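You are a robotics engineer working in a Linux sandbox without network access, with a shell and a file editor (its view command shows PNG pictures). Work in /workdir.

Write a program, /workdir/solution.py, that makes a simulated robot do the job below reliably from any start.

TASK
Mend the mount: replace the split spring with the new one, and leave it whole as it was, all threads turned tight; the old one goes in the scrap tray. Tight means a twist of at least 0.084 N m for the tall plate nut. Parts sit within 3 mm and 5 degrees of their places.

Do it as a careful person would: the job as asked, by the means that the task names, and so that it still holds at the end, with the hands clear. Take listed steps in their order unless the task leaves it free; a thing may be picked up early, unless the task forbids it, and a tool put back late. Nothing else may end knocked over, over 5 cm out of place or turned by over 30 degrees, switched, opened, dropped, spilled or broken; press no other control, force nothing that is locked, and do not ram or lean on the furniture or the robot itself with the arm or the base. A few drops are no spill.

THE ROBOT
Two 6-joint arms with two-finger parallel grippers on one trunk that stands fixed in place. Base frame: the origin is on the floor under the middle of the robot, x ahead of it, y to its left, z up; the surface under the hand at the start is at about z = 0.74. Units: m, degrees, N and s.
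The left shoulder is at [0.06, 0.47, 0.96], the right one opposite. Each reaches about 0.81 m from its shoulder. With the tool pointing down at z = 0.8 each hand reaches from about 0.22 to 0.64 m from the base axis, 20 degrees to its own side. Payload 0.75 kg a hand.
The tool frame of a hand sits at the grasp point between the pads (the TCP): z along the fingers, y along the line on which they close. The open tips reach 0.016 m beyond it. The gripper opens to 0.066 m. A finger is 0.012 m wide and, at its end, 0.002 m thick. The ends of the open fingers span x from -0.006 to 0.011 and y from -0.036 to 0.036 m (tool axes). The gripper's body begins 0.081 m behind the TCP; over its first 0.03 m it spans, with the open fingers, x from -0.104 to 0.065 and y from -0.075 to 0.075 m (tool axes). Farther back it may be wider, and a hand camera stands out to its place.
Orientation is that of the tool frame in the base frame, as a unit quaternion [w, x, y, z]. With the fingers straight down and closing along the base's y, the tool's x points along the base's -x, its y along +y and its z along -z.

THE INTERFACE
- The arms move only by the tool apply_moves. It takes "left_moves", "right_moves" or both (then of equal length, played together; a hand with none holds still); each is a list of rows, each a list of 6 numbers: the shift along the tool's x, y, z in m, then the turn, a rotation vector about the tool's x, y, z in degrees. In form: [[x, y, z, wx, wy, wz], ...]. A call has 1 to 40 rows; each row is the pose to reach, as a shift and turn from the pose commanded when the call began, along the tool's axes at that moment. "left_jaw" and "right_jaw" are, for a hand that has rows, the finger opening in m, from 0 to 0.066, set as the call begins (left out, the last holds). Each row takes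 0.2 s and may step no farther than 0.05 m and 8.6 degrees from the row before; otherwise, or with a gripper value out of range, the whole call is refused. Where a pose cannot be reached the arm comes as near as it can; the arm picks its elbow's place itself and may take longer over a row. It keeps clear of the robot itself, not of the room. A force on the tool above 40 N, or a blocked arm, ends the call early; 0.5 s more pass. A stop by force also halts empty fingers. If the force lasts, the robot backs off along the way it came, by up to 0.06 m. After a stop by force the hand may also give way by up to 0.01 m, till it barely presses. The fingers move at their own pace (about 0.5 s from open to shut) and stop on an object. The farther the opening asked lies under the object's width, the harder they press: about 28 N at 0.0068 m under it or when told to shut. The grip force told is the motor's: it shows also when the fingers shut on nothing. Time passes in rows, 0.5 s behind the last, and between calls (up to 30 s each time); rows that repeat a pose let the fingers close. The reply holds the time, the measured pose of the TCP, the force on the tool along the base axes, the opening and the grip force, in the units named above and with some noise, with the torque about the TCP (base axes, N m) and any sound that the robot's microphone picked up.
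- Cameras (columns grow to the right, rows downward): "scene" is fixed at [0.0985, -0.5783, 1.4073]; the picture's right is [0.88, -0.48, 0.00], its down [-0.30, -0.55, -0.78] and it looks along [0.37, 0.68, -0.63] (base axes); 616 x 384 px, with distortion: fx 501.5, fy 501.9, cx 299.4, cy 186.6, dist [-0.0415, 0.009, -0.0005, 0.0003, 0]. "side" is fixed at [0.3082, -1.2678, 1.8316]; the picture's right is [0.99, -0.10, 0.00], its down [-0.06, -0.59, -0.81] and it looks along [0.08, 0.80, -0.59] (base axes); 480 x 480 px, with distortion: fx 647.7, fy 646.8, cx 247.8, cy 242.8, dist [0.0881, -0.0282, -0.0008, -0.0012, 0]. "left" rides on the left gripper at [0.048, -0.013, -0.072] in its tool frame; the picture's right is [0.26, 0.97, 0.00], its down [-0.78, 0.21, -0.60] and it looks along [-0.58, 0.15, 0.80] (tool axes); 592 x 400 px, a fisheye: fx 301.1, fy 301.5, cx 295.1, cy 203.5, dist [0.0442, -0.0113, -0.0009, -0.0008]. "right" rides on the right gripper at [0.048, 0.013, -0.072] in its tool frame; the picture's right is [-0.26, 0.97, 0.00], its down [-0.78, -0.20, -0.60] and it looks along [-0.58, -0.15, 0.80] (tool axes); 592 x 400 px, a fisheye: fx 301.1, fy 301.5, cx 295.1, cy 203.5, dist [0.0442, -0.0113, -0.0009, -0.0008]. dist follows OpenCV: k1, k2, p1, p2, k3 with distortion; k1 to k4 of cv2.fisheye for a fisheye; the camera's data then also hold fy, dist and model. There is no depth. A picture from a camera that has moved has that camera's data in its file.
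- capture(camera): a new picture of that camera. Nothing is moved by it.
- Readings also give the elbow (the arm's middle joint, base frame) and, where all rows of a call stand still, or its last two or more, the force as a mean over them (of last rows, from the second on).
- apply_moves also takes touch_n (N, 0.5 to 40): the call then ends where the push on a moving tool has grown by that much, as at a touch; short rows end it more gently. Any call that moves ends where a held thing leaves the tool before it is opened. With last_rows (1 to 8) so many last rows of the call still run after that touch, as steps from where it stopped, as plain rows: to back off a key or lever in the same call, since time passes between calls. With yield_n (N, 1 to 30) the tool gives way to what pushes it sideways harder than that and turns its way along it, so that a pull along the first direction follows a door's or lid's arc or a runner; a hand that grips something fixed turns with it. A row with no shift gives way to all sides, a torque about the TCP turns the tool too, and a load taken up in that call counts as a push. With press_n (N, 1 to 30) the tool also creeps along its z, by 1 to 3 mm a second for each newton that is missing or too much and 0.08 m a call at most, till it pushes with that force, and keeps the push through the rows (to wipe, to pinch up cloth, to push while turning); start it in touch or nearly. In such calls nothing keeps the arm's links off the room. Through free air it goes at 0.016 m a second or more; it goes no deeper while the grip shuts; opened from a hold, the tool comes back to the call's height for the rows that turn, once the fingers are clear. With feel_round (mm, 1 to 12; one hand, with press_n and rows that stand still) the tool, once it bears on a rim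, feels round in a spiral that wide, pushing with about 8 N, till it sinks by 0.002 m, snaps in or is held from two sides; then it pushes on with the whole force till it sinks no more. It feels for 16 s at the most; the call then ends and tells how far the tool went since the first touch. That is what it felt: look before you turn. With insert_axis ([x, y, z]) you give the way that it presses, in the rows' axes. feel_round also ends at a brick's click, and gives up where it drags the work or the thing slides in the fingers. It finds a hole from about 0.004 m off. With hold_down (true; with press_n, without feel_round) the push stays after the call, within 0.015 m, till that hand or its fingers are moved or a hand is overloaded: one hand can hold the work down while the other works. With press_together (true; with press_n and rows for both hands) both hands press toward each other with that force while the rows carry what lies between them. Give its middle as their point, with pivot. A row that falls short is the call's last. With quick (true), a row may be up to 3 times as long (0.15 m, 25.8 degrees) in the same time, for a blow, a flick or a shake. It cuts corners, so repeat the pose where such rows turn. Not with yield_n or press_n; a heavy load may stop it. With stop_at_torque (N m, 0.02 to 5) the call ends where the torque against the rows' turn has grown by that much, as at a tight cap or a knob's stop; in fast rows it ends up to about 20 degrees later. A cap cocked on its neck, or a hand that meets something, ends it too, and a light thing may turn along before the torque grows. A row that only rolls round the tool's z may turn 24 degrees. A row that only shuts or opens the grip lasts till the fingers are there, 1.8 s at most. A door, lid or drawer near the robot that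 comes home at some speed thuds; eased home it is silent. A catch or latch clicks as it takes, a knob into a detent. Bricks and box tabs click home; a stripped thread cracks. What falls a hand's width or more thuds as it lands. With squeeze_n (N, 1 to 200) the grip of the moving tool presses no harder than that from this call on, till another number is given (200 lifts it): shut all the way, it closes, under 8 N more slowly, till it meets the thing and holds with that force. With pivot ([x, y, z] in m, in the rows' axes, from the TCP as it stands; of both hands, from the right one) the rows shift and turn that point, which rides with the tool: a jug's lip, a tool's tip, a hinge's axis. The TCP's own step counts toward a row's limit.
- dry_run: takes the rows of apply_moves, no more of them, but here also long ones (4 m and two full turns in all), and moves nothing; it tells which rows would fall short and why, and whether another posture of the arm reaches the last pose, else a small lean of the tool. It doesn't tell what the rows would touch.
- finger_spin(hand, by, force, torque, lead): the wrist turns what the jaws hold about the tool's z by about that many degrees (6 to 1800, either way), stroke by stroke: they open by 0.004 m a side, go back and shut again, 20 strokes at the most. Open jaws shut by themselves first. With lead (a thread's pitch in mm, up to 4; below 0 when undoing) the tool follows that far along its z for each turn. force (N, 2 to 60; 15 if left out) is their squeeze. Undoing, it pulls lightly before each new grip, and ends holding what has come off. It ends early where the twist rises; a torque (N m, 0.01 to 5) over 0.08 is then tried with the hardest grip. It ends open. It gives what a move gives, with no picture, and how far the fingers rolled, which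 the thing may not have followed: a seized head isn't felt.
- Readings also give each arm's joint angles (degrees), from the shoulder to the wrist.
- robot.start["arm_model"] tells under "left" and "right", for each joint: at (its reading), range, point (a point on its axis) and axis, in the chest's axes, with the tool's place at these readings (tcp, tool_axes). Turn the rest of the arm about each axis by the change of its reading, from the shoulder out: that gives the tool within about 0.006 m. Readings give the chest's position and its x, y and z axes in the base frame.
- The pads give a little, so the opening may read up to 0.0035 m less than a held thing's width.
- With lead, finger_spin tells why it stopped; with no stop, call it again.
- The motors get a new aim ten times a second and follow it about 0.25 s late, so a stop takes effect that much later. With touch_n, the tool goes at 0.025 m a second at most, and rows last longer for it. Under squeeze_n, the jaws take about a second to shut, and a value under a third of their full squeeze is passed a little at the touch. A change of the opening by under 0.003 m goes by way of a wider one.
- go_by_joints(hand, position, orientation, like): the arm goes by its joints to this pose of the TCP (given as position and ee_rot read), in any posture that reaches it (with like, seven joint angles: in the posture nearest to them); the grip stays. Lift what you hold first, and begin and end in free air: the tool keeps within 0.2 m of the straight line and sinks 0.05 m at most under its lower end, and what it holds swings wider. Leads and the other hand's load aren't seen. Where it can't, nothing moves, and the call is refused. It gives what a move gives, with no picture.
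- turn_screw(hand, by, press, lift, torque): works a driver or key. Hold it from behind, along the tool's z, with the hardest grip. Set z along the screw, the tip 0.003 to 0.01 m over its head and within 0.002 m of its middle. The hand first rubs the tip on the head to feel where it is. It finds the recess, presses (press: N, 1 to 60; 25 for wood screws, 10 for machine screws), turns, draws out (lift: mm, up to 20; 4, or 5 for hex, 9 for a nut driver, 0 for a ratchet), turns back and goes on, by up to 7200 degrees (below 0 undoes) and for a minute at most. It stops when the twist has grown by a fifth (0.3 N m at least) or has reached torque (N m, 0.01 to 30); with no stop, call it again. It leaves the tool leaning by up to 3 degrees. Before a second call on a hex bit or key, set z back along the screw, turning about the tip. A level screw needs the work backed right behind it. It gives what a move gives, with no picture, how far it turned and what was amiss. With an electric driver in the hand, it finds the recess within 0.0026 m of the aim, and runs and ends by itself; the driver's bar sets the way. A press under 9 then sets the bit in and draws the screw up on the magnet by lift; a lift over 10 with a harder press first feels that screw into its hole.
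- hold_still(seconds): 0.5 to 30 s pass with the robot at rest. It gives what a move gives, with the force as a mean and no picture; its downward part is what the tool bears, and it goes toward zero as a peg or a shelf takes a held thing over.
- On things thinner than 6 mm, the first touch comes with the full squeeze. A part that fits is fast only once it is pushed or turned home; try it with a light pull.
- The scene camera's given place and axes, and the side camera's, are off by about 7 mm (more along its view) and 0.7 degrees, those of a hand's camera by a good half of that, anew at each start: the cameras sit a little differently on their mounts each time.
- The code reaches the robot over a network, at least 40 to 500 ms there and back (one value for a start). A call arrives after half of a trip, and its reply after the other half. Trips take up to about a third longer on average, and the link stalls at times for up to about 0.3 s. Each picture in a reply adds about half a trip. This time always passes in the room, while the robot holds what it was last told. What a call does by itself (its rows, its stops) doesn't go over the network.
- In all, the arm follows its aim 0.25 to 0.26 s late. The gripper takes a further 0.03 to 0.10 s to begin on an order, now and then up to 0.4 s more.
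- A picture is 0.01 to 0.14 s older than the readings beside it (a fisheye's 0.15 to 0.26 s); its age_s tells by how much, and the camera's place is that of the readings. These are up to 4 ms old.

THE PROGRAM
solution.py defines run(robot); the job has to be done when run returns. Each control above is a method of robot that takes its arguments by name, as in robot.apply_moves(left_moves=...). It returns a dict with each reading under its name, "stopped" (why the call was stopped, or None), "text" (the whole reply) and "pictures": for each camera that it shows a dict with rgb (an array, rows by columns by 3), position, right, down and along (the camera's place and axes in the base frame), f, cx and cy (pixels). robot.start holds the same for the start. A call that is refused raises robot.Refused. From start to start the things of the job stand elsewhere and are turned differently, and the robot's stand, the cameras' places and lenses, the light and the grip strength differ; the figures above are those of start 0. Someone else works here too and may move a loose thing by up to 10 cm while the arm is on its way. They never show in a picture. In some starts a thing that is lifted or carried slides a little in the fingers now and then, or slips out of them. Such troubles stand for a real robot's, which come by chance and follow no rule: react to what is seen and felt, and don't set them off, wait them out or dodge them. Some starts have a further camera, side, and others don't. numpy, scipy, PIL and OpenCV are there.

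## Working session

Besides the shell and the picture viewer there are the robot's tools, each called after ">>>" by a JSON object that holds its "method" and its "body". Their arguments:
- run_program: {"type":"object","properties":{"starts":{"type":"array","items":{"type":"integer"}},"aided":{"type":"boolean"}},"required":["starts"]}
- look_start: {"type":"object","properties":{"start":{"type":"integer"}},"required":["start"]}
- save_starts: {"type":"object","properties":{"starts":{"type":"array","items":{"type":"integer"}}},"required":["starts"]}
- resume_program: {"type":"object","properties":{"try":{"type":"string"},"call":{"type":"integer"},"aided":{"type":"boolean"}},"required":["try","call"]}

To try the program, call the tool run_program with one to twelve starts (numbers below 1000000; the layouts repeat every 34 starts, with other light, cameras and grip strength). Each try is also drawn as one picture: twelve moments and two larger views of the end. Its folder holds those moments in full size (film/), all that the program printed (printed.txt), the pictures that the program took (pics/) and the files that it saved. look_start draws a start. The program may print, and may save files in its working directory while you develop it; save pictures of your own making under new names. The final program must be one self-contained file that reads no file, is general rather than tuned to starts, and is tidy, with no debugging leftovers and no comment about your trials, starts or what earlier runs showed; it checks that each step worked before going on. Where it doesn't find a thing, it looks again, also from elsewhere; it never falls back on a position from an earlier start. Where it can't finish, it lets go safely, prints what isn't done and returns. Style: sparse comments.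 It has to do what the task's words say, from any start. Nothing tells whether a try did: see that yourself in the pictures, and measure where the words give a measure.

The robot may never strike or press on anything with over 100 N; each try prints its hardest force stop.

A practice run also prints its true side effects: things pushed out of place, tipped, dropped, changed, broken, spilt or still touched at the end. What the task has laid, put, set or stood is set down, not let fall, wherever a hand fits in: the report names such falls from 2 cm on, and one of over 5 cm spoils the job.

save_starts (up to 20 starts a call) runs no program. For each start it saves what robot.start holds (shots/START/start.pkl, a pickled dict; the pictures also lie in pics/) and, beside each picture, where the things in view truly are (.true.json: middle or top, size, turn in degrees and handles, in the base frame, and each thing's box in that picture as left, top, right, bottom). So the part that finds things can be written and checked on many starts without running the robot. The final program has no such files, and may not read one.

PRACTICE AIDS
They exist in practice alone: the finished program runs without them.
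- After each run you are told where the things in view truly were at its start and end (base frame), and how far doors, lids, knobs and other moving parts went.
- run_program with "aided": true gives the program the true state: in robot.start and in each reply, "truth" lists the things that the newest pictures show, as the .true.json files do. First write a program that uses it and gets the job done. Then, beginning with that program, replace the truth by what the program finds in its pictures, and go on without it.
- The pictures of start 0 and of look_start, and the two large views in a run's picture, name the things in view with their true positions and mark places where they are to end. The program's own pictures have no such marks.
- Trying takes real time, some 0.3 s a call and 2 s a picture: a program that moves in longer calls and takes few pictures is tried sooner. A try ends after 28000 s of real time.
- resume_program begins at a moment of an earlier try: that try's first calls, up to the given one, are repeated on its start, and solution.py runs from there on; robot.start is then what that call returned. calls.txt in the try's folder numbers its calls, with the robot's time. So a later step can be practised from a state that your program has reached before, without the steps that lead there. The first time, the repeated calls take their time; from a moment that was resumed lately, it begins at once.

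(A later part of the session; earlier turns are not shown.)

```bash
cd /workdir && cat src/e_job.py
```

```text
# ---------------------------------------------------------------- the job

# How far a part may lie from where it is expected, along and about its own axes.
ON_STUD = [1e-3, 1e-3, 0.5, 1e-3, 1e-3, 10]
ON_STUDS = [0.7, 0.7, 0.1, 1e-3, 1e-3, 1]
LOOSE = [3, 3, 1e-3, 1e-3, 1e-3, 6]
IN_HAND = [2, 0.4, 0.5, 0.5, 2, 0.7]

REACH = 576.0                  # the stretch up to which an arm moves finely
CRUISE = 118.0                 # the height of the TCP on its way
SEAT = RAIL_TOP + 2 * SHEET    # where a tight nut stands
THREAD = 2350.0                # the turn from a tight nut to a free one
ROLL_END = 166.0


def good(score, least=25, share=0.5):
    return score[0] >= least and score[0] >= share * score[1]


def grasp(body, turn, lean=0.0):
    """The tool's pose in the frame of a body that it grips. A lean lifts the camera's side."""
    tips, middle = dict(nut=(3.5, 0), plate=(0.5, 3)).get(body.name, (-1.5, 3))
    return flat(0, 0, tips, turn) @ pose(rotation=rot((0, lean, 0)) @ DOWN) @ pose((-middle, 0, -TIP))


def clearance(body):
    return min(66.0, body.size[1] + 10)


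class Job:
    def __init__(self, robot):
        self.robot = robot
        self.left, self.right = self.arms = Arm(robot, 'left'), Arm(robot, 'right')
        self.board, self.mount = make_board(), make_mount()
        self.old = make_sheet('split spring', 'steel', 123, 58, flat(0, 0, RAIL_TOP, 90))
        self.new = make_sheet('new spring', 'black', 123, 58, flat(95, -240, REST_TOP, 90))
        self.tray = make_tray(flat(-25, 250, 0))
        self.plates = [make_sheet('plate', 'steel', 58, 24, flat(0, y, RAIL_TOP + SHEET)) for y in (-46, 46)]
        self.nuts = [make_nut(flat(x, y, SEAT)) for x, y in STUDS]
        self.parts = {self.new: LOOSE, self.tray: LOOSE, self.old: ON_STUDS,
                      **dict.fromkeys(self.plates, ON_STUDS), **dict.fromkeys(self.nuts, ON_STUD)}

    @property
    def bodies(self):
        return [self.board, self.mount, *self.parts]

    # ---- looking

    def find_mount(self, arm, view):
        """Look for the mount anywhere on the table, and tie the arm's readings to it."""
        fits = []
        for place in view.likely_places(self.mount, (450, 0), 320, 750.0, 3):
            for turn in (0, 180):
                view.tool = inv(place @ flat(0, 0, 0, turn)) @ arm.reading
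                fixed = [self.mount] + [b for b in self.parts if self.parts[b] in (ON_STUD, ON_STUDS)]
                score = view.fit([self.board] + fixed, dict.fromkeys(fixed), [40, 40, 40, 8, 8, 8], None,
                                 (16, 14, 10, 6, 4, 3, 3))
                if good(score[self.mount], 150, 0.58):
                    fits.append((score[self.mount][0], view.tool))
        if fits:
            arm.pairs = []
            arm.seen_at(max(fits, key=lambda f: f[0])[1])
        return bool(fits)

    def get_bearings(self, arm):
        picture = self.robot.start['pictures'][arm.side]
        arm.eye, _ = find_eye(picture, arm.side)
        view = View(picture, arm.reading, arm.eye, arm.opening)
        found = self.find_mount(arm, view)
        arm.resync()
        for x, y in ((330, 90), (280, 40), (330, 160), (380, 60)):
            if found:
                return
            self.make_room(arm)
            arm.move(arm.to_world(pose((x, np.copysign(y, arm.points[1, 1]), 980), DOWN)), jaw=66)
            found = self.find_mount(arm, arm.view())
        if not found:
            raise Trouble('the mount was not found')

    def look(self, arm, subject=None):
        """Take a picture, and correct the arm's pose and that of the parts in view."""
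        view = arm.view()
        trials = []
        for slack, reaches in ((5, (12, 8, 5, 3)), (12, (40, 28, 20, 14, 8, 5, 3))):
            view.tool = arm.tool
            score = view.fit(self.bodies, {self.mount: None}, [slack, slack, 5, 1.5, 1.5, 2], arm.held, reaches)
            trials.append((score[self.mount][0], view.tool))
        view.tool = trials[1][1] if trials[1][0] > 1.15 * trials[0][0] + 15 else arm.tool
        if arm.held:
            arm.held.pose = view.tool @ arm.grip
        before = {b: b.pose for b in self.parts}
        score = view.fit(self.bodies, {self.mount: None, **self.parts}, [5, 5, 3, 1.5, 1.5, 1.5], arm.held)
        if arm.held and good(score[arm.held], 12):
            arm.grip = inv(view.tool) @ arm.held.pose
        located = good(score[self.mount], 60)
        anchored = located or (subject not in (None, arm.held) and good(score[subject], 40))
        for b in before:
            if not (anchored and good(score[b], 15)):
                b.pose = before[b]
        if anchored:
            arm.seen_at(view.tool, located)
        return view, score

    def spot(self, arm, body):
        """Find a part that lies where it is expected, or near by."""
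        view, score = self.look(arm, body)
        if self.parts[body] is not LOOSE:
            return good(score[self.mount], 60)
        if good(score[body], 15):
            return True
        fits, before = [], body.pose
        for place in view.likely_places(body, before[:2, 3], 130, before[2, 3]):
            if all(norm(place[:2, 3] - b.pose[:2, 3]) > 10 for b in self.parts if b is not body):
                view.tool, body.pose = arm.tool, place
                score = view.fit(self.bodies, {body: [6, 6, 1e-3, 1e-3, 1e-3, 20]})[body]
                if good(score, 15, 0.65):
                    fits.append((score[0], body.pose))
        body.pose = max(fits, key=lambda f: f[0])[1] if fits else before
        return bool(fits)

    # ---- moving

    def rest(self, arm):
        home = arm.to_world(pose((260, np.copysign(270, arm.points[1, 1]), 1010), DOWN))
        if norm(arm.tool[:3, 3] - home[:3, 3]) > 40:
            self.rise(arm)
            arm.move(home)

    def make_room(self, arm):
        self.rest(self.left if arm is self.right else self.right)

    def rise(self, arm):
        if arm.tool[2, 3] < CRUISE - 12:
            arm.move(at_height(arm.tool, CRUISE), pace=15)

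    def travel(self, arm, target, **options):
        """Go to the cruising height over the target."""
        self.make_room(arm)
        self.rise(arm)
        arm.move(at_height(target, CRUISE), **options)

    def effort(self, arm, tool):
        """How awkward a pose is: far out, at the end of the wrist's roll, or facing away from the mount."""
        facing = -tool[:2, 0] @ -tool[:2, 3] / (norm(tool[:2, 3]) + 30)
        excess = max(0.0, arm.stretch(tool) - REACH)
        return 3 * excess - 3 * facing + (excess < 30 and 100 * (abs(arm.roll_for(tool)) > 150))

    def placing(self, arm, body, place, hold):
        """The easiest of the body's like poses at that place, and its effort."""
        places = [place @ flat(0, 0, 0, turn) for turn in np.arange(0, 360, body.period)]
        return min(((self.effort(arm, p @ hold), p) for p in places), key=lambda c: c[0])

    def plan(self, body, goal):
        """The arm and the grasp with which the body is best taken to the goal, and the effort."""
        choices = []
        for arm in self.arms:
            for turn in np.arange(0, 360, body.period):
                for lean in (0,) if body.name == 'nut' else range(0, 25, 3):
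                    hold = grasp(body, turn, lean)
                    effort = lean + self.effort(arm, body.pose @ hold) + self.placing(arm, body, goal, hold)[0]
                    choices.append((effort, arm, hold))
        return min(choices, key=lambda c: c[0])

    def reach_for(self, arm, body, hold):
        """Bring the open fingers round a part. Fails where it has moved or does not show."""
        expected = body.pose
        self.travel(arm, body.pose @ hold, jaw=66)
        for height in (24, 0):
            if not self.spot(arm, body) or norm(gap(expected, body.pose)) > 25:
                return False
            target = body.pose @ hold
            if height:
                arm.move(raised(target, height), pace=15, jaw=clearance(body))
        arm.move(raised(target, 13), pace=5)
        arm.settle(raised(target, 13), 1.8, 4)
        if body.name == 'plate' or (body.name != 'nut' and body.pose[2, 3] < 1):
            arm.touch_down(raised(target, 1))
        else:
            arm.move(target, pace=4)
            arm.settle(target, 1.5, 2)
        return True

    def close_on(self, arm, body):
        arm.jaws(0, 3)
        if abs(arm.opening + 1 - body.size[1]) > 2.5:
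            arm.jaws(clearance(body), 2)
            return False
        self.take_over(arm, body)
        return True

    def take_over(self, arm, body):
        """Note a part as held; the fingers have drawn it into their middle."""
        grip = inv(arm.tool) @ body.pose
        across = min((rot(UP * a) @ [0, 1, 0] for a in np.arange(0, 360, body.period)), key=lambda v: -(grip[:3, :3] @ v)[1])
        R = grip[:3, :3] @ rot(UP * np.degrees(np.arctan2(-across[0], across[1])))
        R = Rotation.align_vectors([[0, 1, 0]], [R[:, 1]])[0].as_matrix() @ R
        arm.held, arm.grip, self.parts[body] = body, pose(grip[:3, 3] * [1, 0, 1], R), IN_HAND

    def let_go(self, arm, slack, level):
        body = arm.held
        body.pose = levelled(arm.tool @ arm.grip, level)
        arm.jaws(clearance(body), 2)
        arm.held, self.parts[body] = None, slack

    def pick(self, body, goal):
        """Grip a part so that it can be taken to the goal. Returns the arm."""
        for _ in range(6):
            _, arm, hold = self.plan(body, goal)
            if self.reach_for(arm, body, hold) and self.close_on(arm, body):
                return arm
        raise Trouble(f'the {body.name} could not be gripped')

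    def lift(self, arm):
        """Draw the held part straight up."""
        start = arm.tool
        for height in (10, 20, 30):
            arm.move(raised(start, height), pace=4)
        self.rise(arm)

    def set_down(self, arm, place):
        body = arm.held
        place = self.placing(arm, body, place, inv(arm.grip))[1]
        self.travel(arm, place @ inv(arm.grip))
        self.look(arm)
        arm.move(raised(place @ inv(arm.grip), 15), pace=15)
        self.look(arm)
        arm.touch_down(place @ inv(arm.grip))
        self.let_go(arm, LOOSE, place[2, 3])
        arm.move(raised(arm.tool, 30), pace=8)
        self.spot(arm, body)

    def carry_to(self, body, place):
        arm = self.pick(body, place)
        self.lift(arm)
        self.set_down(arm, place)

    def parking(self, body):
        """A free place for a part on the front strip of the board."""
        rows = (-60, -20, 20, 60) if body.name == 'nut' else (-120, 120, 190)
        places = [self.board.pose @ flat(-135, y, 0, 0 if body.name == 'nut' else 90) for y in rows]
        places = [p for p in places if all(norm(p[:2, 3] - b.pose[:2, 3]) > 25 for b in self.parts)]
        return min(places, key=lambda p: norm(p[:2, 3] - body.pose[:2, 3]))

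    def slide_mount(self, spring, shift):
        """Draw the whole mount along the board by its spring."""
        slack, place = self.parts[spring], spring.pose
        arm = self.pick(spring, pose(shift) @ place)
        start = arm.tool
        for _ in range(5):
            arm.move(pose(shift) @ start, pace=3)
            if norm(arm.tool[:2, 3] - start[:2, 3] - shift[:2]) < 4:
                break
        arm.relax()
        back = inv(levelled(arm.tool @ arm.grip, 0) @ inv(levelled(start @ arm.grip, 0)))
        self.let_go(arm, slack, RAIL_TOP)
        spring.pose = place
        for body in [self.board] + [b for b in self.parts if self.parts[b] is LOOSE]:
            body.pose = back @ body.pose
        for each in self.arms:
            each.shift_world(back)
        arm.move(raised(arm.tool, 25), pace=8)
        self.look(arm)

    def draw_near(self):
        """Slide the mount, if need be, till an upright hand reaches every nut with ease."""
        def stretch(shift):
            return max(min(arm.stretch(pose(shift) @ nut.pose @ grasp(nut, 0)) for arm in self.arms) for nut in self.nuts)
        if stretch(np.zeros(3)) > REACH + 10:
            shifts = np.mgrid[-42:1:3, -42:43:3, 0:1].reshape(3, -1).T.astype(float)
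            self.slide_mount(self.old, min(shifts, key=lambda s: norm(s) + 5 * max(0, stretch(s) - REACH)))

    # ---- nuts

    def round_nut(self, nut, roll):
        """Bring the open fingers round a nut on its stud, with the wrist rolled about that far."""
        arm = min(self.arms, key=lambda a: a.stretch(nut.pose @ grasp(nut, 0)))
        for _ in range(3):
            hold = min((grasp(nut, a) for a in range(0, 360, 60)), key=lambda h: abs(arm.roll_for(nut.pose @ h) - roll))
            if self.reach_for(arm, nut, hold):
                return arm
        raise Trouble('a nut was not seen on its stud')

    def regrip(self, arm, nut, angle, height):
        """Open, roll back by a whole number of flats and centre on the nut, which stands that high."""
        arm.roll(angle, jaw=clearance(nut))
        nut.pose = flat(*nut.pose[:2, 3], height, yaw_of(arm.tool))
        arm.settle(nut.pose @ grasp(nut, 180), 1.7, 2.5, 4)

    def comes_away(self, arm):
        """Pull lightly at what the fingers hold."""
        command, taken, before = arm.command, arm.taken, arm.tool[2, 3]
        stopped = arm.move(raised(arm.tool, 7), pace=4)
        if stopped or arm.tool[2, 3] > before + 2.5:
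            return True
        arm.send([command])
        arm.taken = taken
        return False

    def unscrew(self, nut):
        arm = self.round_nut(nut, 135)
        turned = arm.command[5] + ROLL_END
        arm.roll(-turned, jaw=0)
        while turned < THREAD + 1000:
            flats = round((THREAD + 170 - turned) / 60)
            angle = 60 * ((flats - 1) % 5 + 1) if flats > 0 else 120
            self.regrip(arm, nut, angle, min(STUD_TOP, SEAT + PITCH * turned / 360))
            arm.roll(-angle, jaw=0)
            turned += angle
            nut.pose = flat(*nut.pose[:2, 3], min(STUD_TOP, SEAT + PITCH * turned / 360), yaw_of(arm.tool))
            self.take_over(arm, nut)
            if turned > THREAD - 350 and self.comes_away(arm):
                return arm
            arm.held, self.parts[nut] = None, ON_STUD
        raise Trouble('a nut did not come off')

    def screw_on(self, nut, stud):
        top = flat(*stud, STUD_TOP)
        arm = self.pick(nut, top)
        self.lift(arm)
        self.travel(arm, top @ inv(arm.grip))
        for _ in range(6):
            arm.roll(-ROLL_END - arm.command[5])
            top = flat(*stud, STUD_TOP, yaw_of(arm.tool @ arm.grip))
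            self.present(arm, top)
            self.bear_on(arm, top)
            arm.roll(2 * ROLL_END, pace=15)
            if not self.comes_away(arm):
                break
        else:
            raise Trouble('a nut did not take')
        arm.held, self.parts[nut] = None, ON_STUD
        nut.pose, turned = top, 200
        while True:
            self.regrip(arm, nut, -300, max(SEAT, STUD_TOP - PITCH * turned / 360))
            if arm.roll(300, pace=23 if turned < THREAD - 750 else 8, jaw=0, stop_at_torque=0.07):
                break
            turned += 300
            if turned > THREAD + 900:
                raise Trouble('a nut did not seat')
        for _ in range(20):
            arm.roll(2)
            if arm.command[5] - arm.q[5] > 2.0:
                break
        arm.jaws(clearance(nut), 2)
        nut.pose = flat(*stud, SEAT, yaw_of(arm.tool))
        arm.move(raised(arm.tool, 25), pace=8)
        self.look(arm)

    # ---- onto the studs

    def present(self, arm, top):
        """Hold a part just over the place where it meets the studs."""
        for height in (14, 5):
            arm.move(raised(top @ inv(arm.grip), height), pace=6)
            self.look(arm)
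        arm.settle(raised(top @ inv(arm.grip), 5), 0.6, 3)

    def bear_on(self, arm, top):
        """Lower the part till it rests on the studs, in line with them, or slips over them."""
        for _ in range(4):
            if not arm.touch_down(raised(top @ inv(arm.grip), -1), 4):
                return True
            self.look(arm)
            error = gap(arm.tool @ arm.grip, top)
            if arm.held.name == 'nut' and norm(error[:2]) < 1.2:
                return True
            for _ in range(4):
                arm.move(at_height(top @ inv(arm.grip), arm.tool[2, 3] - (arm.bearing < 6)), pace=2)
                if (arm.tool @ arm.grip)[2, 3] < STUD_TOP - 4:
                    return True
            arm.move(raised(top @ inv(arm.grip), 5), pace=3)
            arm.settle(raised(top @ inv(arm.grip), 5), 0.6, 3)
        return False

    def put_on(self, body, seat):
        arm = self.pick(body, seat)
        self.lift(arm)
        seat = self.placing(arm, body, seat, inv(arm.grip))[1]
        top = at_height(seat, STUD_TOP)
        self.travel(arm, top @ inv(arm.grip))
        self.look(arm)
        for _ in range(8):
            self.present(arm, top)
            self.bear_on(arm, top)
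            arm.touch_down(at_height(seat @ inv(arm.grip), arm.tool[2, 3] - 3), 30)
            if (arm.tool @ arm.grip)[2, 3] < seat[2, 3] + 4:
                break
        else:
            raise Trouble(f'the {body.name} did not go over the studs')
        self.let_go(arm, ON_STUDS, seat[2, 3])
        body.pose = seat
        arm.move(raised(arm.tool, 30), pace=8)
        self.look(arm)

    def mend(self):
        for arm in self.arms:
            self.get_bearings(arm)
        self.draw_near()
        for nut in self.nuts:
            arm = self.unscrew(nut)
            self.rise(arm)
            self.set_down(arm, self.parking(nut))
        for plate in self.plates:
            self.carry_to(plate, self.parking(plate))
        self.carry_to(self.old, self.tray.pose @ flat(0, 0, 4, 90))
        seat = flat(0, 0, RAIL_TOP, 90)
        if self.plan(self.new, seat)[0] > 40:
            self.carry_to(self.new, self.board.pose @ flat(-110, -180, 0, 90))
        self.put_on(self.new, seat)
        for plate, y in zip(self.plates, (-46, 46)):
            self.put_on(plate, flat(0, y, RAIL_TOP + SHEET))
        for nut, stud in zip(self.nuts, STUDS):
            self.screw_on(nut, stud)
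        if norm(self.board.pose[:2, 3]) > 10:
            self.slide_mount(self.new, self.board.pose[:3, 3])
        for arm in self.arms:
            self.rest(arm)
```

```bash
cd /workdir && cat dev.py dbg.py exp1.py mk.sh sec.sh load.py; ls runs | tail -12
```

```text
import pickle, time, traceback
np.set_printoptions(suppress=True, linewidth=220, precision=1)
LOG = []
CUR = {'depth': 0}
TRACE = open('trace.txt', 'w', buffering=1)
def tr(*a): print(' ' * CUR['depth'], *a, file=TRACE)
class Spy:
    def __init__(s, robot): s.r = robot; s.start = robot.start; s.Refused = robot.Refused; s.n = 0; s.t = 0
    def __getattr__(s, name):
        f = getattr(s.r, name)
        def g(**kw):
            r = f(**kw); s.n += 1; s.t = r.get('time_s', s.t)
            LOG.append(('call', s.n, name, kw, {k: v for k, v in r.items() if k != 'pictures' or name == 'capture'}))
            if name != 'capture':
                extra = [l for l in r['text'].split('\n') if not l.startswith(('left_', 'right_', 'chest', 'time_s', 'stops so far', 'stopped in')) and 'joints allow' not in l]
                if extra or r['stopped']: tr('!!#%d %s t=%s stopped=%s | %s' % (s.n, name, r.get('time_s'), (r['stopped'] or '')[:110], ' / '.join(extra)[:200]))
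            return r
        return g
def wrap_method(cls, name):
    def deco(f):
        old = getattr(cls, name)
        setattr(cls, name, lambda self, *a, **k: f(old, self, *a, **k))
    return deco
def state(arm):
    r, s = arm.reply, arm.side
    T = arm.tool @ arm.grip if arm.held else arm.tool @ pose((0, 0, TIP))
    return '%s %s%s y%.1f q6 %.0f lag %.1f o%.1f/%.0f Fz%.0f T%.2f' % (s[0], 'H' if arm.held else 't', T[:3, 3], yaw_of(T), arm.q[5], arm.command[5] - arm.q[5], arm.opening, r[s + '_gripper_force'], r[s + '_force'][2], r[s + '_ft_torque'][2])
@wrap_method(Arm, 'send')
def _(old, arm, commands, **k):
    c0, q0, t0 = arm.command, arm.q, arm.taken
    r = old(arm, commands, **k)
    LOG.append(('send', arm.robot.n, arm.side, c0, q0, t0, np.array(commands), arm.q, arm.taken, r, k, arm.held.name if arm.held else None))
    import sys
    tr('#%d' % arm.robot.n, sys._getframe(2).f_code.co_name, state(arm))
    return r
@wrap_method(Job, 'look')
def _(old, job, arm, *a, **k):
    T = arm.tool; g = arm.grip
    r = old(job, arm, *a, **k); view, score = r
    tr('#%d LOOK' % job.robot.n, 'corr', gap(T, view.tool), ' '.join('%s%d/%d' % (b.name[:2], *s) for b, s in score.items() if s[1]), ('grip %s H%s' % (gap(g, arm.grip), gap(np.eye(4), arm.tool @ arm.grip))) if arm.held else '')
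    LOG.append(('look', job.robot.n, arm.side, T, view.tool, arm.eye, arm.opening, [(b.name, b.pose) for b in job.bodies], arm.grip, job.bodies.index(arm.held) if arm.held else None))
    cv2.imwrite('look_%04d.jpg' % job.robot.n, overlay(view, job.bodies)[..., ::-1])
    return r
def short(x):
    if isinstance(x, Body): return '%s%s' % (x.name, x.pose[:3, 3].round())
    if isinstance(x, Arm): return x.side
    if isinstance(x, np.ndarray) and x.shape == (4, 4): return str(x[:3, 3].round())
    if isinstance(x, tuple): return '(' + ', '.join(short(y) for y in x) + ')'
    return '%.1f' % x if isinstance(x, float) else str(x)[:30]
for name in [n for n in vars(Job) if callable(vars(Job)[n]) and n not in ('__init__', 'look', 'effort', 'placing', 'rest', 'make_room', 'rise', 'travel', 'mend', 'take_over', 'let_go', 'spot', 'regrip')]:
    def make(name):
        def f(old, job, *a, **k):
            tr('>', name, short(a), 't=%.0f' % job.robot.t); CUR['depth'] += 1
            try: r = old(job, *a, **k)
            finally: CUR['depth'] -= 1
            if r is not None: tr('<', name, short(r))
            return r
        return f
    wrap_method(Job, name)(make(name))
STARTS = {0: [0.3075, 0.1739, 1.0794, 0.2695, -0.104, 1.0837], 1: [0.3587, 0.2122, 1.0124, 0.2586, -0.1285, 1.0969], 2: [0.3036, 0.1818, 1.0687, 0.3422, -0.0811, 1.0302], 3: [0.2659, 0.1144, 1.0789, 0.3388, -0.0974, 1.0328], 4: [0.2722, 0.0965, 1.0754, 0.3378, -0.0985, 0.9707], 5: [0.3229, 0.1432, 0.9924, 0.3272, -0.1316, 1.0204], 6: [0.3201, 0.1487, 1.0129, 0.2691, -0.105, 1.0673], 7: [0.2997, 0.1877, 1.0957, 0.2771, -0.0778, 1.0586], 8: [0.2636, 0.1199, 1.0686, 0.3792, -0.1721, 0.9989], 9: [0.3295, 0.1262, 1.0269, 0.3355, -0.1075, 1.0218], 10: [0.3109, 0.1672, 1.0612, 0.2733, -0.0921, 1.0542], 11: [0.2668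, 0.1122, 1.0631, 0.2672, -0.1088, 1.0638], 12: [0.3134, 0.1639, 1.0791, 0.3897, -0.1451, 0.9698], 13: [0.3631, 0.2064, 1.0154, 0.3437, -0.0766, 1.036], 14: [0.3031, 0.1817, 1.0714, 0.2712, -0.0986, 1.062], 15: [0.3619, 0.2075, 1.0181, 0.3825, -0.1637, 0.9708], 16: [0.3195, 0.15, 1.0325, 0.2705, -0.1004, 1.077], 17: [0.3082, 0.1741, 1.0959, 0.3228, -0.1438, 1.059], 18: [0.271, 0.1002, 1.0828, 0.3329, -0.1164, 1.0421], 19: [0.3605, 0.2106, 1.0456, 0.2619, -0.1202, 1.0877], 20: [0.4183, 0.2886, 1.0449, 0.3468, -0.0618, 1.0114], 21: [0.3665, 0.1998, 1.0065, 0.3293, -0.1254, 1.0021], 22: [0.3315, 0.1206, 0.9984, 0.3153, -0.1594, 1.0423], 23: [0.2944, 0.1956, 1.1012, 0.3918, -0.1404, 0.9706], 24: [0.3096, 0.1697, 1.0554, 0.2711, -0.0984, 1.0724], 25: [0.3856, 0.285, 1.0608, 0.3509, -0.0231, 0.9693], 26: [0.3113, 0.1668, 1.0494, 0.3428, -0.0815, 1.01], 27: [0.3938, 0.2042, 1.0102, 0.347, -0.0627, 1.0356], 28: [0.3274, 0.1323, 1.0291, 0.3975, -0.1231, 0.97], 29: [0.3325, 0.1174, 1.0202, 0.3279, -0.1301, 1.0559], 30: [0.3102, 0.1701, 1.0956, 0.3765, -0.179, 0.9989], 31: [0.3518, 0.2251, 1.0399, 0.3457, -0.0663, 1.0163], 32: [0.3862, 0.1569, 0.9708, 0.3847, -0.1598, 0.9714], 33: [0.3754, 0.2719, 1.0608, 0.3485, -0.0538, 1.0064]}
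def start_id(robot):
    p = np.r_[robot.start['left_position'], robot.start['right_position']]
    return min(STARTS, key=lambda k: norm(p - STARTS[k]))
def run(robot):
    spy = Spy(robot)
    try: experiment(spy); print('done', spy.n, spy.t)
    except Trouble as e: print('Trouble', e, spy.n, spy.t); tr(traceback.format_exc())
    except Exception as e: print(traceback.format_exc()[-600:]); tr(traceback.format_exc())
    finally: pickle.dump((LOG, {k: v for k, v in robot.start.items()}), open('log.pkl', 'wb'))
def overlay(view, bodies, wanted=None, k=2):
    im = cv2.resize(view.rgb.astype(np.uint8), None, fx=k, fy=k, interpolation=cv2.INTER_CUBIC)
    owner, points, uv, normals, contrast = view.outline(bodies, wanted or [b for b in bodies if b.name != 'board'])
    if len(uv):
        off, found = view.edge_offsets(uv, normals, contrast, 3)
        for u, o, f in zip(uv, off, found):
            cv2.circle(im, tuple(((u + .5) * k - .5).round().astype(int).tolist()), 1, (0, 255, 255) if f > .5 and abs(o) < .9 else (255, 0, 255), -1)
    return im
def experiment(robot):
    Job(robot).mend()
#!/bin/bash
cd /workdir; cat src/*.py dbg.py dev.py "$@" > solution.py; python -c "import ast;ast.parse(open('solution.py').read())"
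#!/bin/bash
# sec.sh run name k : k-th top-level section of that name
awk -v n="$2" -v k="$3" '/^ > /{ if ($2==n) {c++; on=(c==k)} else on=0 } on' runs/$1/trace.txt | grep -vE '> (plan|close_on|lift|parking)|< (close_on|parking)' | sed -E 's/^ +//; s/  +/ /g; s/\[ /[/g; s/ lag / l/; s/ (ne|tr)[0-9]+\/[0-9]+//g' | cut -c1-${4:-170}
import sys,pickle,glob; sys.path.insert(0,'/workdir')
exec(''.join(open(f).read() for f in sorted(glob.glob('/workdir/src/*.py'))+['/workdir/dbg.py']))
from tools import *
np.set_printoptions(suppress=True,linewidth=220,precision=2)
class Fake:
    def __init__(s,st): s.start=st
def getlog(run):
    LOG,st=pickle.load(open(f'/workdir/runs/{run}/log.pkl','rb')); return LOG,st,{l[1]:l for l in LOG if l[0]=='call'}
def getview(LOG,calls,n):
    l=[l for l in LOG if l[0]=='look' and l[1]==n][0]
    _,n,side,T,tool,eye,opening,poses,grip,held=l
    return View(calls[n][4]['pictures'][side],tool,eye,opening),poses,grip,held,T
def getjob(st,poses,held=None):
    job=Job(Fake(st))
    for b,(name,p) in zip(job.bodies,poses): b.pose=p
    return job,(job.bodies[held] if held else None)
010_start0
010_start1
010_start14
010_start3
011_start0
011_start14
011_start18
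011_start2
012_start0
012_start14
012_start2
012_start7
```

```bash
cd /workdir && for k in 1 2 3 4; do echo "== start7 screw_on $k"; ./sec.sh 012_start7 screw_on $k 150 | wc -l; done; grep -n "STOP\|stop" runs/012_start7/trace.txt | cut -c1-220 | head -30
```

```text
== start7 screw_on 1
58
== start7 screw_on 2
84
== start7 screw_on 3
77
== start7 screw_on 4
71
573:  !!#406 apply_moves t=875.7 stopped=stopped in row 7 (left hand): the torque grew by the amount asked; the commanded pose is now the measured one | 
656:  !!#468 apply_moves t=1026.3 stopped=stopped in row 8 (left hand): the torque grew by the amount asked; the commanded pose is now the measured one | 
723:  !!#519 apply_moves t=1150.8 stopped=stopped in row 7 (left hand): the torque grew by the amount asked; the commanded pose is now the measured one | 
732:  !!#527 apply_moves t=1160.6 stopped=stopped in row 2 (left hand): the held thing left the tool; the commanded pose is now the measured one | 
799:  !!#578 apply_moves t=1260.1 stopped=stopped in row 5 (left hand): the torque grew by the amount asked; the commanded pose is now the measured one | 
840:  !!#609 apply_moves t=1303.2 stopped=stopped in row 7 (left hand): the force on the tool passed its limit at 40 N (the readings are from after the  | 
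```

```bash
cd /workdir && ./sec.sh 012_start7 screw_on 3 150 | tail -62; ./sec.sh 012_start7 screw_on 4 150 | tail -56; sed -n 822,860p runs/012_start7/trace.txt | cut -c1-200
```

```text
#488 move l H[-112.6 37.6 29.6] y1.3 q6 -49 l0.5 o11.6/33 Fz-5 T-0.04
#489 move l H[-113.2 39. 98.5] y1.3 q6 -49 l-0.0 o11.6/33 Fz-5 T0.03
#490 move l H[-21.3 47.5 96. ] y0.4 q6 -39 l0.3 o11.6/33 Fz0 T0.07
#491 roll l H[-20.4 47.3 96.3] y126.5 q6 -166 l-0.4 o11.6/33 Fz0 T-0.04
> present (left, [-20. 46. 66.]) t=1059
#492 move l H[-20.9 44.3 81.6] y126.8 q6 -166 l-0.0 o11.6/33 Fz3 T0.06
#493 LOOK corr [0.2 3.7 0.6 0.5 -0.2 0.4] mo129/181 pl9/9 pl81/82 nu40/41 nu15/19 nu69/72 grip [0.1 0. 0.1 -0. -0.4 0. ] H[-20.5 48.1 82.2 0.5 -0.7 12
#494 move l H[-20. 45.4 71.1] y126.5 q6 -165 l0.5 o11.6/32 Fz2 T-0.05
#495 LOOK corr [-0. 0.1 0.1 -0. 0. 0. ] mo128/180 pl10/10 pl65/66 nu32/35 nu16/19 nu69/72 grip [-0.1 -0. 0. 0. -0.4 -0. ] H[-20. 45.5 71.1 0.4 -0.3 12
#496 trim l H[-20.1 45.8 70.3] y126.5 q6 -165 l0.5 o11.6/33 Fz3 T0.01
> bear_on (left, [-20. 46. 66.]) t=1065
#497 move l H[-20. 46. 65.9] y126.5 q6 -165 l0.8 o11.6/33 Fz5 T0.03
#498 move l H[-19.6 45.9 65.6] y126.5 q6 -165 l0.7 o11.6/33 Fz13 T0.00
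#499 LOOK corr [-0.1 -0.1 0.1 -0. 0.2 -0.1] mo127/178 pl10/10 pl63/63 nu41/44 nu16/19 nu67/71 grip [-0.1 0. -0. 0. -1. -0. ] H[-19.9 45.8 65.8 0.6 -0.
< bear_on True
#500 roll l H[-19.6 45.7 64.3] y154.5 q6 167 l0.6 o11.6/33 Fz8 T-0.03
> comes_away (left) t=1074
#501 move l H[-23. 47.5 64.5] y154.2 q6 167 l-0.0 o11.6/34 Fz-16 T0.07
#502 comes_away l H[-22.7 47.3 64.2] y154.2 q6 167 l0.4 o11.6/33 Fz12 T0.07
< comes_away False
#503 roll l t[-20.5 46.6 64.1] y-86.0 q6 -132 l0.1 o23.0/0 Fz3 T-0.03
#504 trim l t[-20.2 46.2 68.3] y-85.9 q6 -132 l0.3 o23.0/0 Fz1 T0.05
#505 roll l t[-20.7 46.8 67.7] y-25.3 q6 167 l0.8 o11.7/33 Fz0 T-0.05
#506 roll l t[-20.4 46.4 67.8] y-86.4 q6 -132 l-0.3 o23.0/0 Fz1 T0.01
#507 roll l t[-21.1 47.2 66.5] y-25.7 q6 167 l0.5 o12.0/34 Fz0 T0.04
#508 roll l t[-20.7 46. 67.6] y-86.3 q6 -132 l-0.2 o23.3/0 Fz0 T0.04
#509 roll l t[-20.8 46.7 67. ] y-25.3 q6 167 l0.8 o12.0/33 Fz0 T0.01
#510 roll l t[-19.6 46.9 67. ] y-86.1 q6 -132 l-0.0 o23.0/0 Fz-0 T0.06
#511 roll l t[-21.4 47.1 66.3] y-25.2 q6 167 l0.9 o11.8/33 Fz-0 T0.00
#512 roll l t[-19.8 46.4 66.4] y-86.1 q6 -132 l-0.0 o22.8/0 Fz-0 T0.03
#513 roll l t[-20.6 46.7 65.6] y-25.6 q6 167 l0.5 o12.1/33 Fz0 T-0.05
#514 roll l t[-20. 46.6 65.6] y-86.2 q6 -132 l-0.1 o23.0/0 Fz-1 T0.04
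#515 roll l t[-21.1 46.9 65.1] y-25.3 q6 167 l0.8 o12.0/33 Fz0 T0.06
#516 roll l t[-20.7 47.2 65.4] y-86.1 q6 -132 l-0.1 o23.1/0 Fz-2 T0.05
#517 trim l t[-18.9 45.7 65.4] y-85.7 q6 -132 l0.3 o23.1/0 Fz1 T0.05
#518 trim l t[-19.5 44.6 64.8] y-86.3 q6 -132 l0.3 o23.1/0 Fz3 T-0.04
!!#519 apply_moves t=1150.8 stopped=stopped in row 7 (left hand): the torque grew by the amount asked; the commanded pose is now the measured one | 
#519 roll l t[-23.4 44.5 64.2] y-127.7 q6 -90 l0.0 o11.8/33 Fz0 T-0.05
#520 roll l t[-23.5 44.5 64.2] y-127.8 q6 -90 l1.9 o11.8/33 Fz0 T0.17
#521 roll l t[-23.5 44.3 64.2] y-129.8 q6 -88 l1.9 o11.7/33 Fz-0 T0.20
#522 roll l t[-23.7 44.4 64.2] y-132.0 q6 -86 l1.8 o11.8/33 Fz1 T0.20
#523 roll l t[-23.8 44.2 64.2] y-134.0 q6 -84 l1.8 o11.9/33 Fz1 T0.18
#524 roll l t[-24.1 44.1 64.1] y-136.1 q6 -82 l1.8 o11.9/33 Fz1 T0.18
#525 roll l t[-24.3 44.1 64.1] y-137.9 q6 -80 l1.9 o11.9/32 Fz1 T0.17
#526 roll l t[-24.5 44.1 64.1] y-140.1 q6 -78 l1.8 o11.9/33 Fz0 T0.16
!!#527 apply_moves t=1160.6 stopped=stopped in row 2 (left hand): the held thing left the tool; the commanded pose is now the measured one | 
#527 roll l t[-29.6 40.6 64. ] y-143.6 q6 -75 l0.0 o0.2/26 Fz-0 T0.08
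#528 roll l t[-29.5 40.6 64. ] y-145.3 q6 -73 l0.3 o0.2/26 Fz1 T0.03
#529 roll l t[-29.5 40.5 64. ] y-147.2 q6 -71 l0.5 o0.2/26 Fz-0 T0.03
#530 roll l t[-29.5 40.5 64. ] y-149.0 q6 -70 l0.6 o0.2/26 Fz-0 T0.03
#531 roll l t[-29.5 40.5 64. ] y-151.0 q6 -68 l0.5 o0.2/26 Fz0 T0.06
#532 roll l t[-29.5 40.5 64. ] y-153.0 q6 -66 l0.6 o0.2/26 Fz-0 T0.04
#533 roll l t[-29.5 40.4 64.1] y-155.5 q6 -63 l0.2 o0.2/25 Fz1 T0.04
#534 roll l t[-29.5 40.4 64.1] y-157.5 q6 -61 l0.2 o0.2/26 Fz1 T0.09
#535 roll l t[-29.5 40.3 64.1] y-159.1 q6 -59 l0.5 o0.2/26 Fz1 T0.06
#536 roll l t[-29.6 40.3 64.1] y-161.3 q6 -57 l0.4 o0.2/26 Fz1 T0.07
#537 roll l t[-29.6 40.2 64.1] y-163.2 q6 -56 l0.6 o0.2/25 Fz0 T0.05
#538 roll l t[-29.7 40.2 64.1] y-165.4 q6 -53 l0.4 o0.2/26 Fz-1 T0.06
#539 roll l t[-29.7 40.2 64.1] y-167.1 q6 -52 l0.7 o0.2/26 Fz0 T0.09
#540 jaws l t[-30.5 39.2 63.9] y-167.4 q6 -51 l0.4 o23.0/0 Fz0 T0.03
#541 move l t[-29.3 38.9 94.2] y-167.8 q6 -52 l-0.1 o23.0/0 Fz-5 T0.04
#542 LOOK corr [2. -1.2 -0.1 -0.2 -0.4 -0.2] mo157/186 pl47/49 pl49/51 nu69/75 nu70/73 nu71/76 
#552 move l H[-109.9 -2.5 10.7] y1.5 q6 -54 l0.2 o12.1/33 Fz-6 T0.05
#553 move l H[-110.7 -4.8 22. ] y1.5 q6 -54 l0.5 o12.1/32 Fz-5 T0.05
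#554 move l H[-111.8 0.2 28.8] y1.4 q6 -53 l0.3 o12.1/33 Fz-5 T0.07
#555 move l H[-111.2 0. 98.7] y1.3 q6 -54 l-0.1 o12.1/32 Fz-5 T0.04
#556 move l H[18.3 46.9 97.7] y0.3 q6 -38 l0.5 o12.1/33 Fz-0 T0.06
#557 roll l H[17.1 47.1 98.1] y127.8 q6 -166 l-0.3 o12.1/33 Fz-0 T0.04
> present (left, [20. 46. 66.]) t=1202
#558 move l H[20.8 44.4 82. ] y128.2 q6 -166 l0.2 o12.1/33 Fz4 T0.01
#559 LOOK corr [-0.4 4.2 0.3 1.6 0.4 1.2] mo160/188 pl38/39 pl33/38 nu63/73 nu50/54 nu15/20 grip [0.6 0.1 0. 0. -0.1 0. ] H[20.5 48.5 82.3 1.2 -1.8 12
#560 move l H[20.1 46.5 71.1] y127.9 q6 -164 l0.6 o12.1/33 Fz4 T-0.05
#561 LOOK corr [-0.1 -0.2 0. -0. -0. -0.1] mo148/183 pl34/37 pl22/25 nu62/73 nu43/47 nu16/20 grip [-0. 0. 0. -0. -0.4 0.1] H[20. 46.2 71.1 0.2 -0.1 12
> bear_on (left, [20. 46. 66.]) t=1206
#562 move l H[20.1 45.9 65. ] y127.6 q6 -164 l0.2 o12.1/33 Fz10 T-0.03
#563 LOOK corr [-0.2 0.2 0.4 -0.1 0.1 -0. ] mo141/176 pl35/37 pl19/20 nu64/74 nu44/46 nu17/20 grip [-0.1 0. 0. 0. -0.8 0. ] H[19.7 46. 65.4 1. -0.1 12
< bear_on True
#564 roll l H[19.8 45.8 64.4] y155.6 q6 169 l0.1 o12.1/33 Fz4 T-0.05
> comes_away (left) t=1216
#565 move l H[17.2 47.5 64.6] y155.5 q6 169 l-0.2 o12.1/32 Fz-14 T0.07
#566 comes_away l H[17.1 47.6 64.3] y155.5 q6 169 l0.1 o12.1/33 Fz8 T0.01
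< comes_away False
#567 roll l t[19.7 46.3 65.2] y-84.7 q6 -131 l-0.4 o22.8/0 Fz1 T0.05
#568 trim l t[19.8 46.9 67.9] y-84.4 q6 -131 l0.0 o22.8/0 Fz-1 T0.03
#569 roll l t[18.8 47.3 67.1] y-23.9 q6 168 l0.4 o11.9/33 Fz-0 T0.01
#570 roll l t[19.2 46.8 67.3] y-84.7 q6 -131 l-0.4 o23.1/0 Fz0 T0.04
#571 roll l t[18.6 47.5 66.8] y-23.9 q6 168 l0.5 o11.8/33 Fz-0 T-0.04
#572 roll l t[19.6 46.9 66.7] y-84.4 q6 -131 l-0.1 o23.0/0 Fz0 T0.06
#573 roll l t[19.5 47. 65.6] y-23.9 q6 168 l0.5 o12.0/33 Fz0 T0.01
#574 roll l t[19.7 47.3 65.7] y-84.5 q6 -131 l-0.2 o23.1/0 Fz-1 T0.05
#575 roll l t[18.8 47.7 65. ] y-24.0 q6 168 l0.3 o11.8/32 Fz0 T-0.01
#576 roll l t[18.6 48. 65.3] y-84.7 q6 -131 l-0.4 o23.3/0 Fz-1 T0.04
#577 trim l t[20.2 45.2 65.4] y-84.2 q6 -131 l-0.2 o23.3/0 Fz0 T-0.05
!!#578 apply_moves t=1260.1 stopped=stopped in row 5 (left hand): the torque grew by the amount asked; the commanded pose is now the measured one | 
#578 roll l t[14.9 45. 65.4] y-141.1 q6 -75 l0.0 o12.2/33 Fz-0 T-0.04
#579 roll l t[14.9 45. 65.3] y-142.2 q6 -74 l0.9 o12.2/33 Fz2 T0.06
#580 roll l t[14.8 45.1 65.3] y-144.3 q6 -71 l0.9 o12.2/34 Fz-0 T0.02
#581 roll l t[14.7 45.2 65.3] y-146.3 q6 -69 l0.9 o12.2/33 Fz0 T0.08
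#582 roll l t[14.6 45.3 65.3] y-148.2 q6 -68 l1.0 o12.2/32 Fz0 T0.07
#583 roll l t[14.6 45.4 65.3] y-150.1 q6 -66 l1.1 o12.2/33 Fz1 T0.08
#584 roll l t[14.5 45.5 65.3] y-152.0 q6 -64 l1.2 o12.2/33 Fz0 T0.07
#585 roll l t[14.5 45.7 65.3] y-154.0 q6 -62 l1.1 o12.2/33 Fz4 T0.04
#586 roll l t[14.4 45.8 65.2] y-156.3 q6 -59 l0.8 o12.2/33 Fz3 T0.05
#587 roll l t[14.4 45.9 65.2] y-158.0 q6 -58 l1.1 o12.1/33 Fz4 T0.08
#588 roll l t[14.3 46. 65.2] y-160.3 q6 -55 l0.9 o12.1/33 Fz3 T0.03
#589 roll l t[14.3 46.1 65.2] y-162.1 q6 -54 l1.0 o12.1/32 Fz4 T0.07
#590 roll l t[14.3 46.2 65.2] y-164.0 q6 -52 l1.1 o12.1/33 Fz3 T0.06
#591 roll l t[14.4 46.2 65.1] y-166.0 q6 -50 l1.1 o12.1/33 Fz4 T0.09
#592 roll l t[14.3 46.4 65.1] y-168.0 q6 -48 l1.1 o12.1/33 Fz3 T0.07
#593 roll l t[14.3 46.5 65. ] y-170.1 q6 -46 l1.0 o12.1/33 Fz4 T0.09
#594 roll l t[14.3 46.6 65. ] y-171.7 q6 -44 l1.4 o12.1/33 Fz3 T0.05
#595 roll l t[14.3 46.7 65. ] y-173.8 q6 -42 l1.2 o12.1/33 Fz2 T0.10
#596 roll l t[14. 46.7 64.9] y-176.0 q6 -40 l1.0 o12.1/32 Fz2 T0.10
#597 roll l t[14. 47. 64.9] y-178.2 q6 -37 l0.9 o12.1/33 Fz4 T0.12
#598 roll l t[13.9 47.1 64.9] y-179.8 q6 -36 l1.3 o12.1/34 Fz3 T0.08
#599 jaws l t[15.8 45.9 64.9] y179.7 q6 -35 l0.8 o23.0/0 Fz0 T-0.03
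#600 move l t[17.2 44.6 95.1] y179.7 q6 -36 l0.4 o23.0/0 Fz-5 T0.04
#601 LOOK corr [1.5 -1.4 -0.6 -0. -0.3 -0.4] mo146/190 pl34/34 pl53/59 nu31/34 nu71/75 nu41/50 nu72/73 
  #600 move l t[17.2 44.6 95.1] y179.7 q6 -36 lag 0.4 o23.0/0 Fz-5 T0.04
  #601 LOOK corr [ 1.5 -1.4 -0.6 -0.  -0.3 -0.4] mo146/190 ne39/49 tr59/67 pl34/34 pl53/59 nu31/34 nu71/75 nu41/50 nu72/73 
 > slide_mount (new spring[-0. -0. 46.], [ 22.2 -23.4   0. ]) t=1286
  > pick (new spring[-0. -0. 46.], [ 22. -23.  46.]) t=1286
   > plan (new spring[-0. -0. 46.], [ 22. -23.  46.]) t=1286
   < plan (-0.7, left, [ 3.  0. 15.])
   > reach_for (left, new spring[-0. -0. 46.], [ 3.  0. 15.]) t=1286
    #602 move l t[ -0.5   2.9 102. ] y-90.5 q6 -132 lag 0.2 o65.9/0 Fz-0 T-0.01
    #603 LOOK corr [ 1.  -0.5  0.2 -0.  -0.2  0.2] mo202/262 ne50/56 tr83/95 pl29/29 pl37/47 nu51/54 nu3/14 nu71/72 nu71/78 
    #604 move l t[ 2.   1.1 70.1] y-90.3 q6 -132 lag 0.7 o65.9/0 Fz4 T0.01
    #605 LOOK corr [-0.4  0.1 -0.1 -0.1  0.1 -0.2] mo173/222 ne57/59 tr83/90 pl30/32 pl38/47 nu66/70 nu15/18 nu72/73 nu72/74 
    #606 move l t[ 0.5  3.3 56.6] y-90.2 q6 -131 lag 0.6 o65.9/0 Fz3 T0.00
    #607 move l t[-0.3  3.2 44.9] y-90.4 q6 -131 lag 0.5 o65.9/0 Fz4 T0.02
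   < reach_for True
   > close_on (left, new spring[ 0. -0. 46.]) t=1300
    #608 jaws l t[-0.3  3.5 44.2] y-90.3 q6 -131 lag 0.6 o57.2/33 Fz4 T0.05
   < close_on True
  < pick left
  !!#609 apply_moves t=1303.2 stopped=stopped in row 7 (left hand): the force on the tool passed its limit at 40 N (the readings are from after the  | 
  #609 move l H[-0.6 -0.8 44.6] y88.9 q6 -131 lag 0.0 o56.7/33 Fz4 T-0.05
  #610 move l H[ 14.3 -16.2  44.3] y89.0 q6 -131 lag -1.0 o57.2/32 Fz7 T-0.14
  #611 move l H[ 20.2 -21.8  44.1] y89.1 q6 -131 lag -1.6 o57.2/33 Fz6 T-0.32
  #612 relax l H[ 20.1 -21.8  44.2] y89.1 q6 -131 lag -0.1 o57.2/33 Fz-3 T-0.01
  #613 jaws l H[ 22.5 -23.3  46.2] y89.0 q6 -131 lag -0.1 o65.8/0 Fz-4 T0.06
  #614 move l t[ 2.9  1.5 76.9] y-90.1 q6 -132 lag -0.0 o65.8/0 Fz-5 T-0.03
  #615 LOOK corr [ 0.3 -1.7  0.1  0.  -0.1  0.2] mo186/243 ne56/61 tr88/92 pl31/35 pl39/47 nu59/67 nu20/25 nu72/72 nu71/74 
 #616 move l t[  3.2   0.2 102.3] y-90.0 q6 -132 lag -0.1 o65.8/0 Fz-5 T-0.01
 #617 move l t[-186.5  186.   248. ] y-177.5 q6 -45 lag 0.4 o65.8/0 Fz1 T0.00
```

```bash
cd /workdir && grep -l finger_spin runs/*/calls.txt | head; grep -h finger_spin runs/*/calls.txt | head -20; for d in $(grep -l finger_spin runs/*/calls.txt | head -4); do echo $d; grep -i -A2 "spin" $(dirname $d)/printed.txt | cut -c1-400 | head -30; done; ls
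```

```text
runs/006_start0/calls.txt
runs/006_start1/calls.txt
runs/006_start14/calls.txt
15 63.3 s finger_spin
15 56.8 s finger_spin
15 56.2 s finger_spin
runs/006_start0/calls.txt
   #15 finger_spin t=63.3 stopped=the arm has no room for the strokes | fingers rolled: -203.0 / strokes: 5 / stopped: the arm has no room for the strokes
spin [  -0.99   -1.35   -0.68   -1.43   -2.22 -131.14] q [  51.97   55.18   45.61   -1.88   78.93 -175.1 ] open 14.3 [3.0, 2.9, -0.7] 15.0
  #16 look right at [-21.8  -47.61  74.54] corr [-0.81 -0.27 -0.38 -0.16  0.   -0.13] 95/120 26/27 18/20 7/7 8/22 41/44 23/23 0/0 0.2s
   #17 apply_moves t=66.1 stopped=None | right joints allow a turn about the tool's z of: [350.0, 0.0]
runs/006_start1/calls.txt
   #15 finger_spin t=56.8 stopped=the arm has no room for the strokes | fingers rolled: -203.0 / strokes: 5 / stopped: the arm has no room for the strokes
spin [   0.95    1.11   -1.23   -0.11   -1.74 -131.57] q [  52.41   55.86   44.82   -3.51   78.01 -175.28] open 14.4 [10.7, 12.7, 2.5] 15.7
  #16 look right at [-19.36 -44.95  74.2 ] corr [-0.31 -0.06 -0.16 -0.15  0.25  0.06] 117/147 34/43 10/10 10/11 6/15 40/47 52/52 0/0 0.2s
   #17 apply_moves t=59.3 stopped=None | right joints allow a turn about the tool's z of: [350.0, 0.0]
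runs/006_start14/calls.txt
   #15 finger_spin t=56.2 stopped=the arm has no room for the strokes | fingers rolled: -203.0 / strokes: 5 / stopped: the arm has no room for the strokes
spin [  -0.5    -0.86   -1.39    4.19    1.4  -132.11] q [  55.2    45.07   65.89   -2.56   66.8  -175.16] open 14.200000000000001 [1.2, -0.2, 0.0] 13.2
  #16 look right at [-21.06 -47.09  74.25] corr [-0.56 -0.23  0.04 -0.07  0.28  0.15] 143/171 43/45 10/10 8/9 9/22 23/35 52/52 0/0 0.2s
   #17 apply_moves t=58.3 stopped=None | right joints allow a turn about the tool's z of: [350.0, 0.0]
ba.py
common.py
dbg.py
dev.py
exp1.py
exp2.py
fing.py
geo.py
load.py
mk.sh
pics
runs
sec.sh
shots
solution.py
src
start0
t1.py
t2.py
t3.py
t4.py
tmp
tools.py
vis0.py
```

```bash
cd /workdir && for s in 0 2 7 14; do echo "== $s"; for k in 1 2 3; do ./sec.sh 012_start$s put_on $k 140 | wc -l; done; done; ./sec.sh 012_start0 put_on 1 150 | tail -42
```

```text
== 0
43
37
39
== 2
43
42
40
== 7
46
48
39
== 14
45
37
41
> pick (new spring[140. -207. 9.], [0. 0. 46.]) t=612
< plan (-2.0, right, [3. 0. 15.])
> reach_for (right, new spring[140. -207. 9.], [3. 0. 15.]) t=612
#255 move l t[6.6 280.1 102.4] y92.9 q6 49 l0.2 o66.1/0 Fz-6 T-0.03
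#256 move l t[-159.8 278.2 244.3] y178.4 q6 -45 l-0.4 o66.1/0 Fz-1 T-0.04
#257 move r t[135.6 -206.1 90.8] y-89.0 q6 -60 l-0.4 o66.0/0 Fz-0 T0.03
#258 LOOK corr [-2.7 0.9 -0.3 1.4 0.7 0.4] mo176/252 
#259 move r t[140. -206.4 31.5] y-88.0 q6 -60 l0.3 o66.0/0 Fz4 T-0.02
#260 LOOK corr [-0.6 -1.1 0.2 -0.1 -0.3 -0.4] mo137/172 
#261 move r t[137.6 -205.2 21.5] y-88.4 q6 -60 l-0.1 o66.0/0 Fz3 T-0.02
#262 move r t[137. -206. 6.3] y-88.3 q6 -60 l-0.0 o66.0/0 Fz3 T-0.06
< reach_for True
#263 jaws r t[138.2 -206. 6.4] y-88.1 q6 -60 l0.0 o57.4/28 Fz3 T0.05
< pick right
#264 move r H[137.2 -209.9 17.4] y91.9 q6 -60 l-0.0 o57.4/28 Fz-6 T0.00
#265 move r H[137.7 -208.8 28.6] y91.7 q6 -60 l-0.0 o57.4/28 Fz-7 T0.01
#266 move r H[139.5 -208.8 39.6] y91.9 q6 -60 l-0.2 o57.4/28 Fz-6 T-0.07
#267 move r H[136.3 -208.9 103. ] y92.0 q6 -60 l-0.3 o57.4/28 Fz-6 T-0.03
#268 move r H[0.9 1.3 105.2] y-90.0 q6 147 l0.0 o57.4/28 Fz-0 T-0.02
#269 LOOK corr [2.8 -1.3 -0.4 -0.9 -0.7 0.2] mo82/89 pl3/5 nu35/48 nu54/75 nu58/62 nu38/41 grip [-0.5 0.1 0.1 0.1 0.2 0.1] H[3.9 -0.8 104.7 0.3 -0.9 -
> present (right, [0. 0. 66.]) t=651
#270 move r H[0.6 0.6 81.4] y-90.1 q6 147 l-0.0 o57.4/28 Fz2 T0.00
#271 LOOK corr [-0.5 -0.4 -0.5 0. -0. -0.1] mo109/113 pl3/8 nu12/18 nu41/66 nu56/58 nu42/42 grip [-0.1 0. -0. 0. 0. -0. ] H[0.1 0.2 80.9 -0.1 0. -90.1
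#272 move r H[0.9 -0.3 72.2] y-90.0 q6 147 l-0.3 o57.4/28 Fz3 T-0.08
#273 LOOK corr [0.1 0.1 0.2 -0. 0.1 0. ] mo113/120 pl2/5 nu11/14 nu46/68 nu53/56 nu42/42 grip [0. 0. -0. 0. -0. 0.] H[1. -0.1 72.5 0.1 -0.2 -90. ]
#274 trim r H[-0.5 -1.2 67.2] y-90.0 q6 147 l-0.3 o57.4/28 Fz1 T-0.04
#275 trim r H[0.2 -0.2 73.2] y-90.0 q6 147 l-0.3 o57.4/28 Fz0 T0.00
> bear_on (right, [0. 0. 66.]) t=660
#276 move r H[0.2 0.1 63. ] y-90.0 q6 147 l-0.2 o57.4/28 Fz1 T-0.01
#277 move r H[-0.8 0.9 62.7] y-90.1 q6 147 l-0.0 o57.4/28 Fz3 T0.06
#278 move r H[0.6 -0.4 59. ] y-90.0 q6 147 l-0.2 o57.4/27 Fz1 T-0.06
< bear_on True
#279 move r H[-0.7 0.8 56.2] y-89.9 q6 147 l-0.4 o57.4/28 Fz2 T-0.01
#280 move r H[0.2 -0.3 52.9] y-89.9 q6 146 l0.1 o57.4/28 Fz2 T0.01
#281 move r H[0.6 0.5 50.4] y-90.3 q6 147 l0.1 o57.4/28 Fz-0 T0.04
#282 move r H[0.2 -0.9 46.1] y-90.0 q6 147 l-0.4 o57.4/28 Fz0 T-0.03
#283 move r H[0.3 -0.4 45.8] y-89.9 q6 147 l-0.3 o57.4/28 Fz3 T0.06
#284 move r H[0.5 0.8 45.4] y-89.8 q6 146 l0.3 o57.4/28 Fz6 T0.14
#285 move r H[0.7 1.1 45.4] y-89.9 q6 147 l0.6 o57.4/28 Fz12 T0.08
#286 jaws r H[-1.5 1.4 40.4] y-90.0 q6 147 l0.1 o65.8/0 Fz2 T0.04
#287 move r t[-2.2 -3. 62.6] y90.1 q6 147 l-0.3 o65.8/0 Fz-5 T-0.01
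#288 LOOK corr [-0.1 -0.2 0.2 0.1 -0.1 0. ] mo176/205 pl17/20 nu41/63 nu54/56 nu35/35 
```

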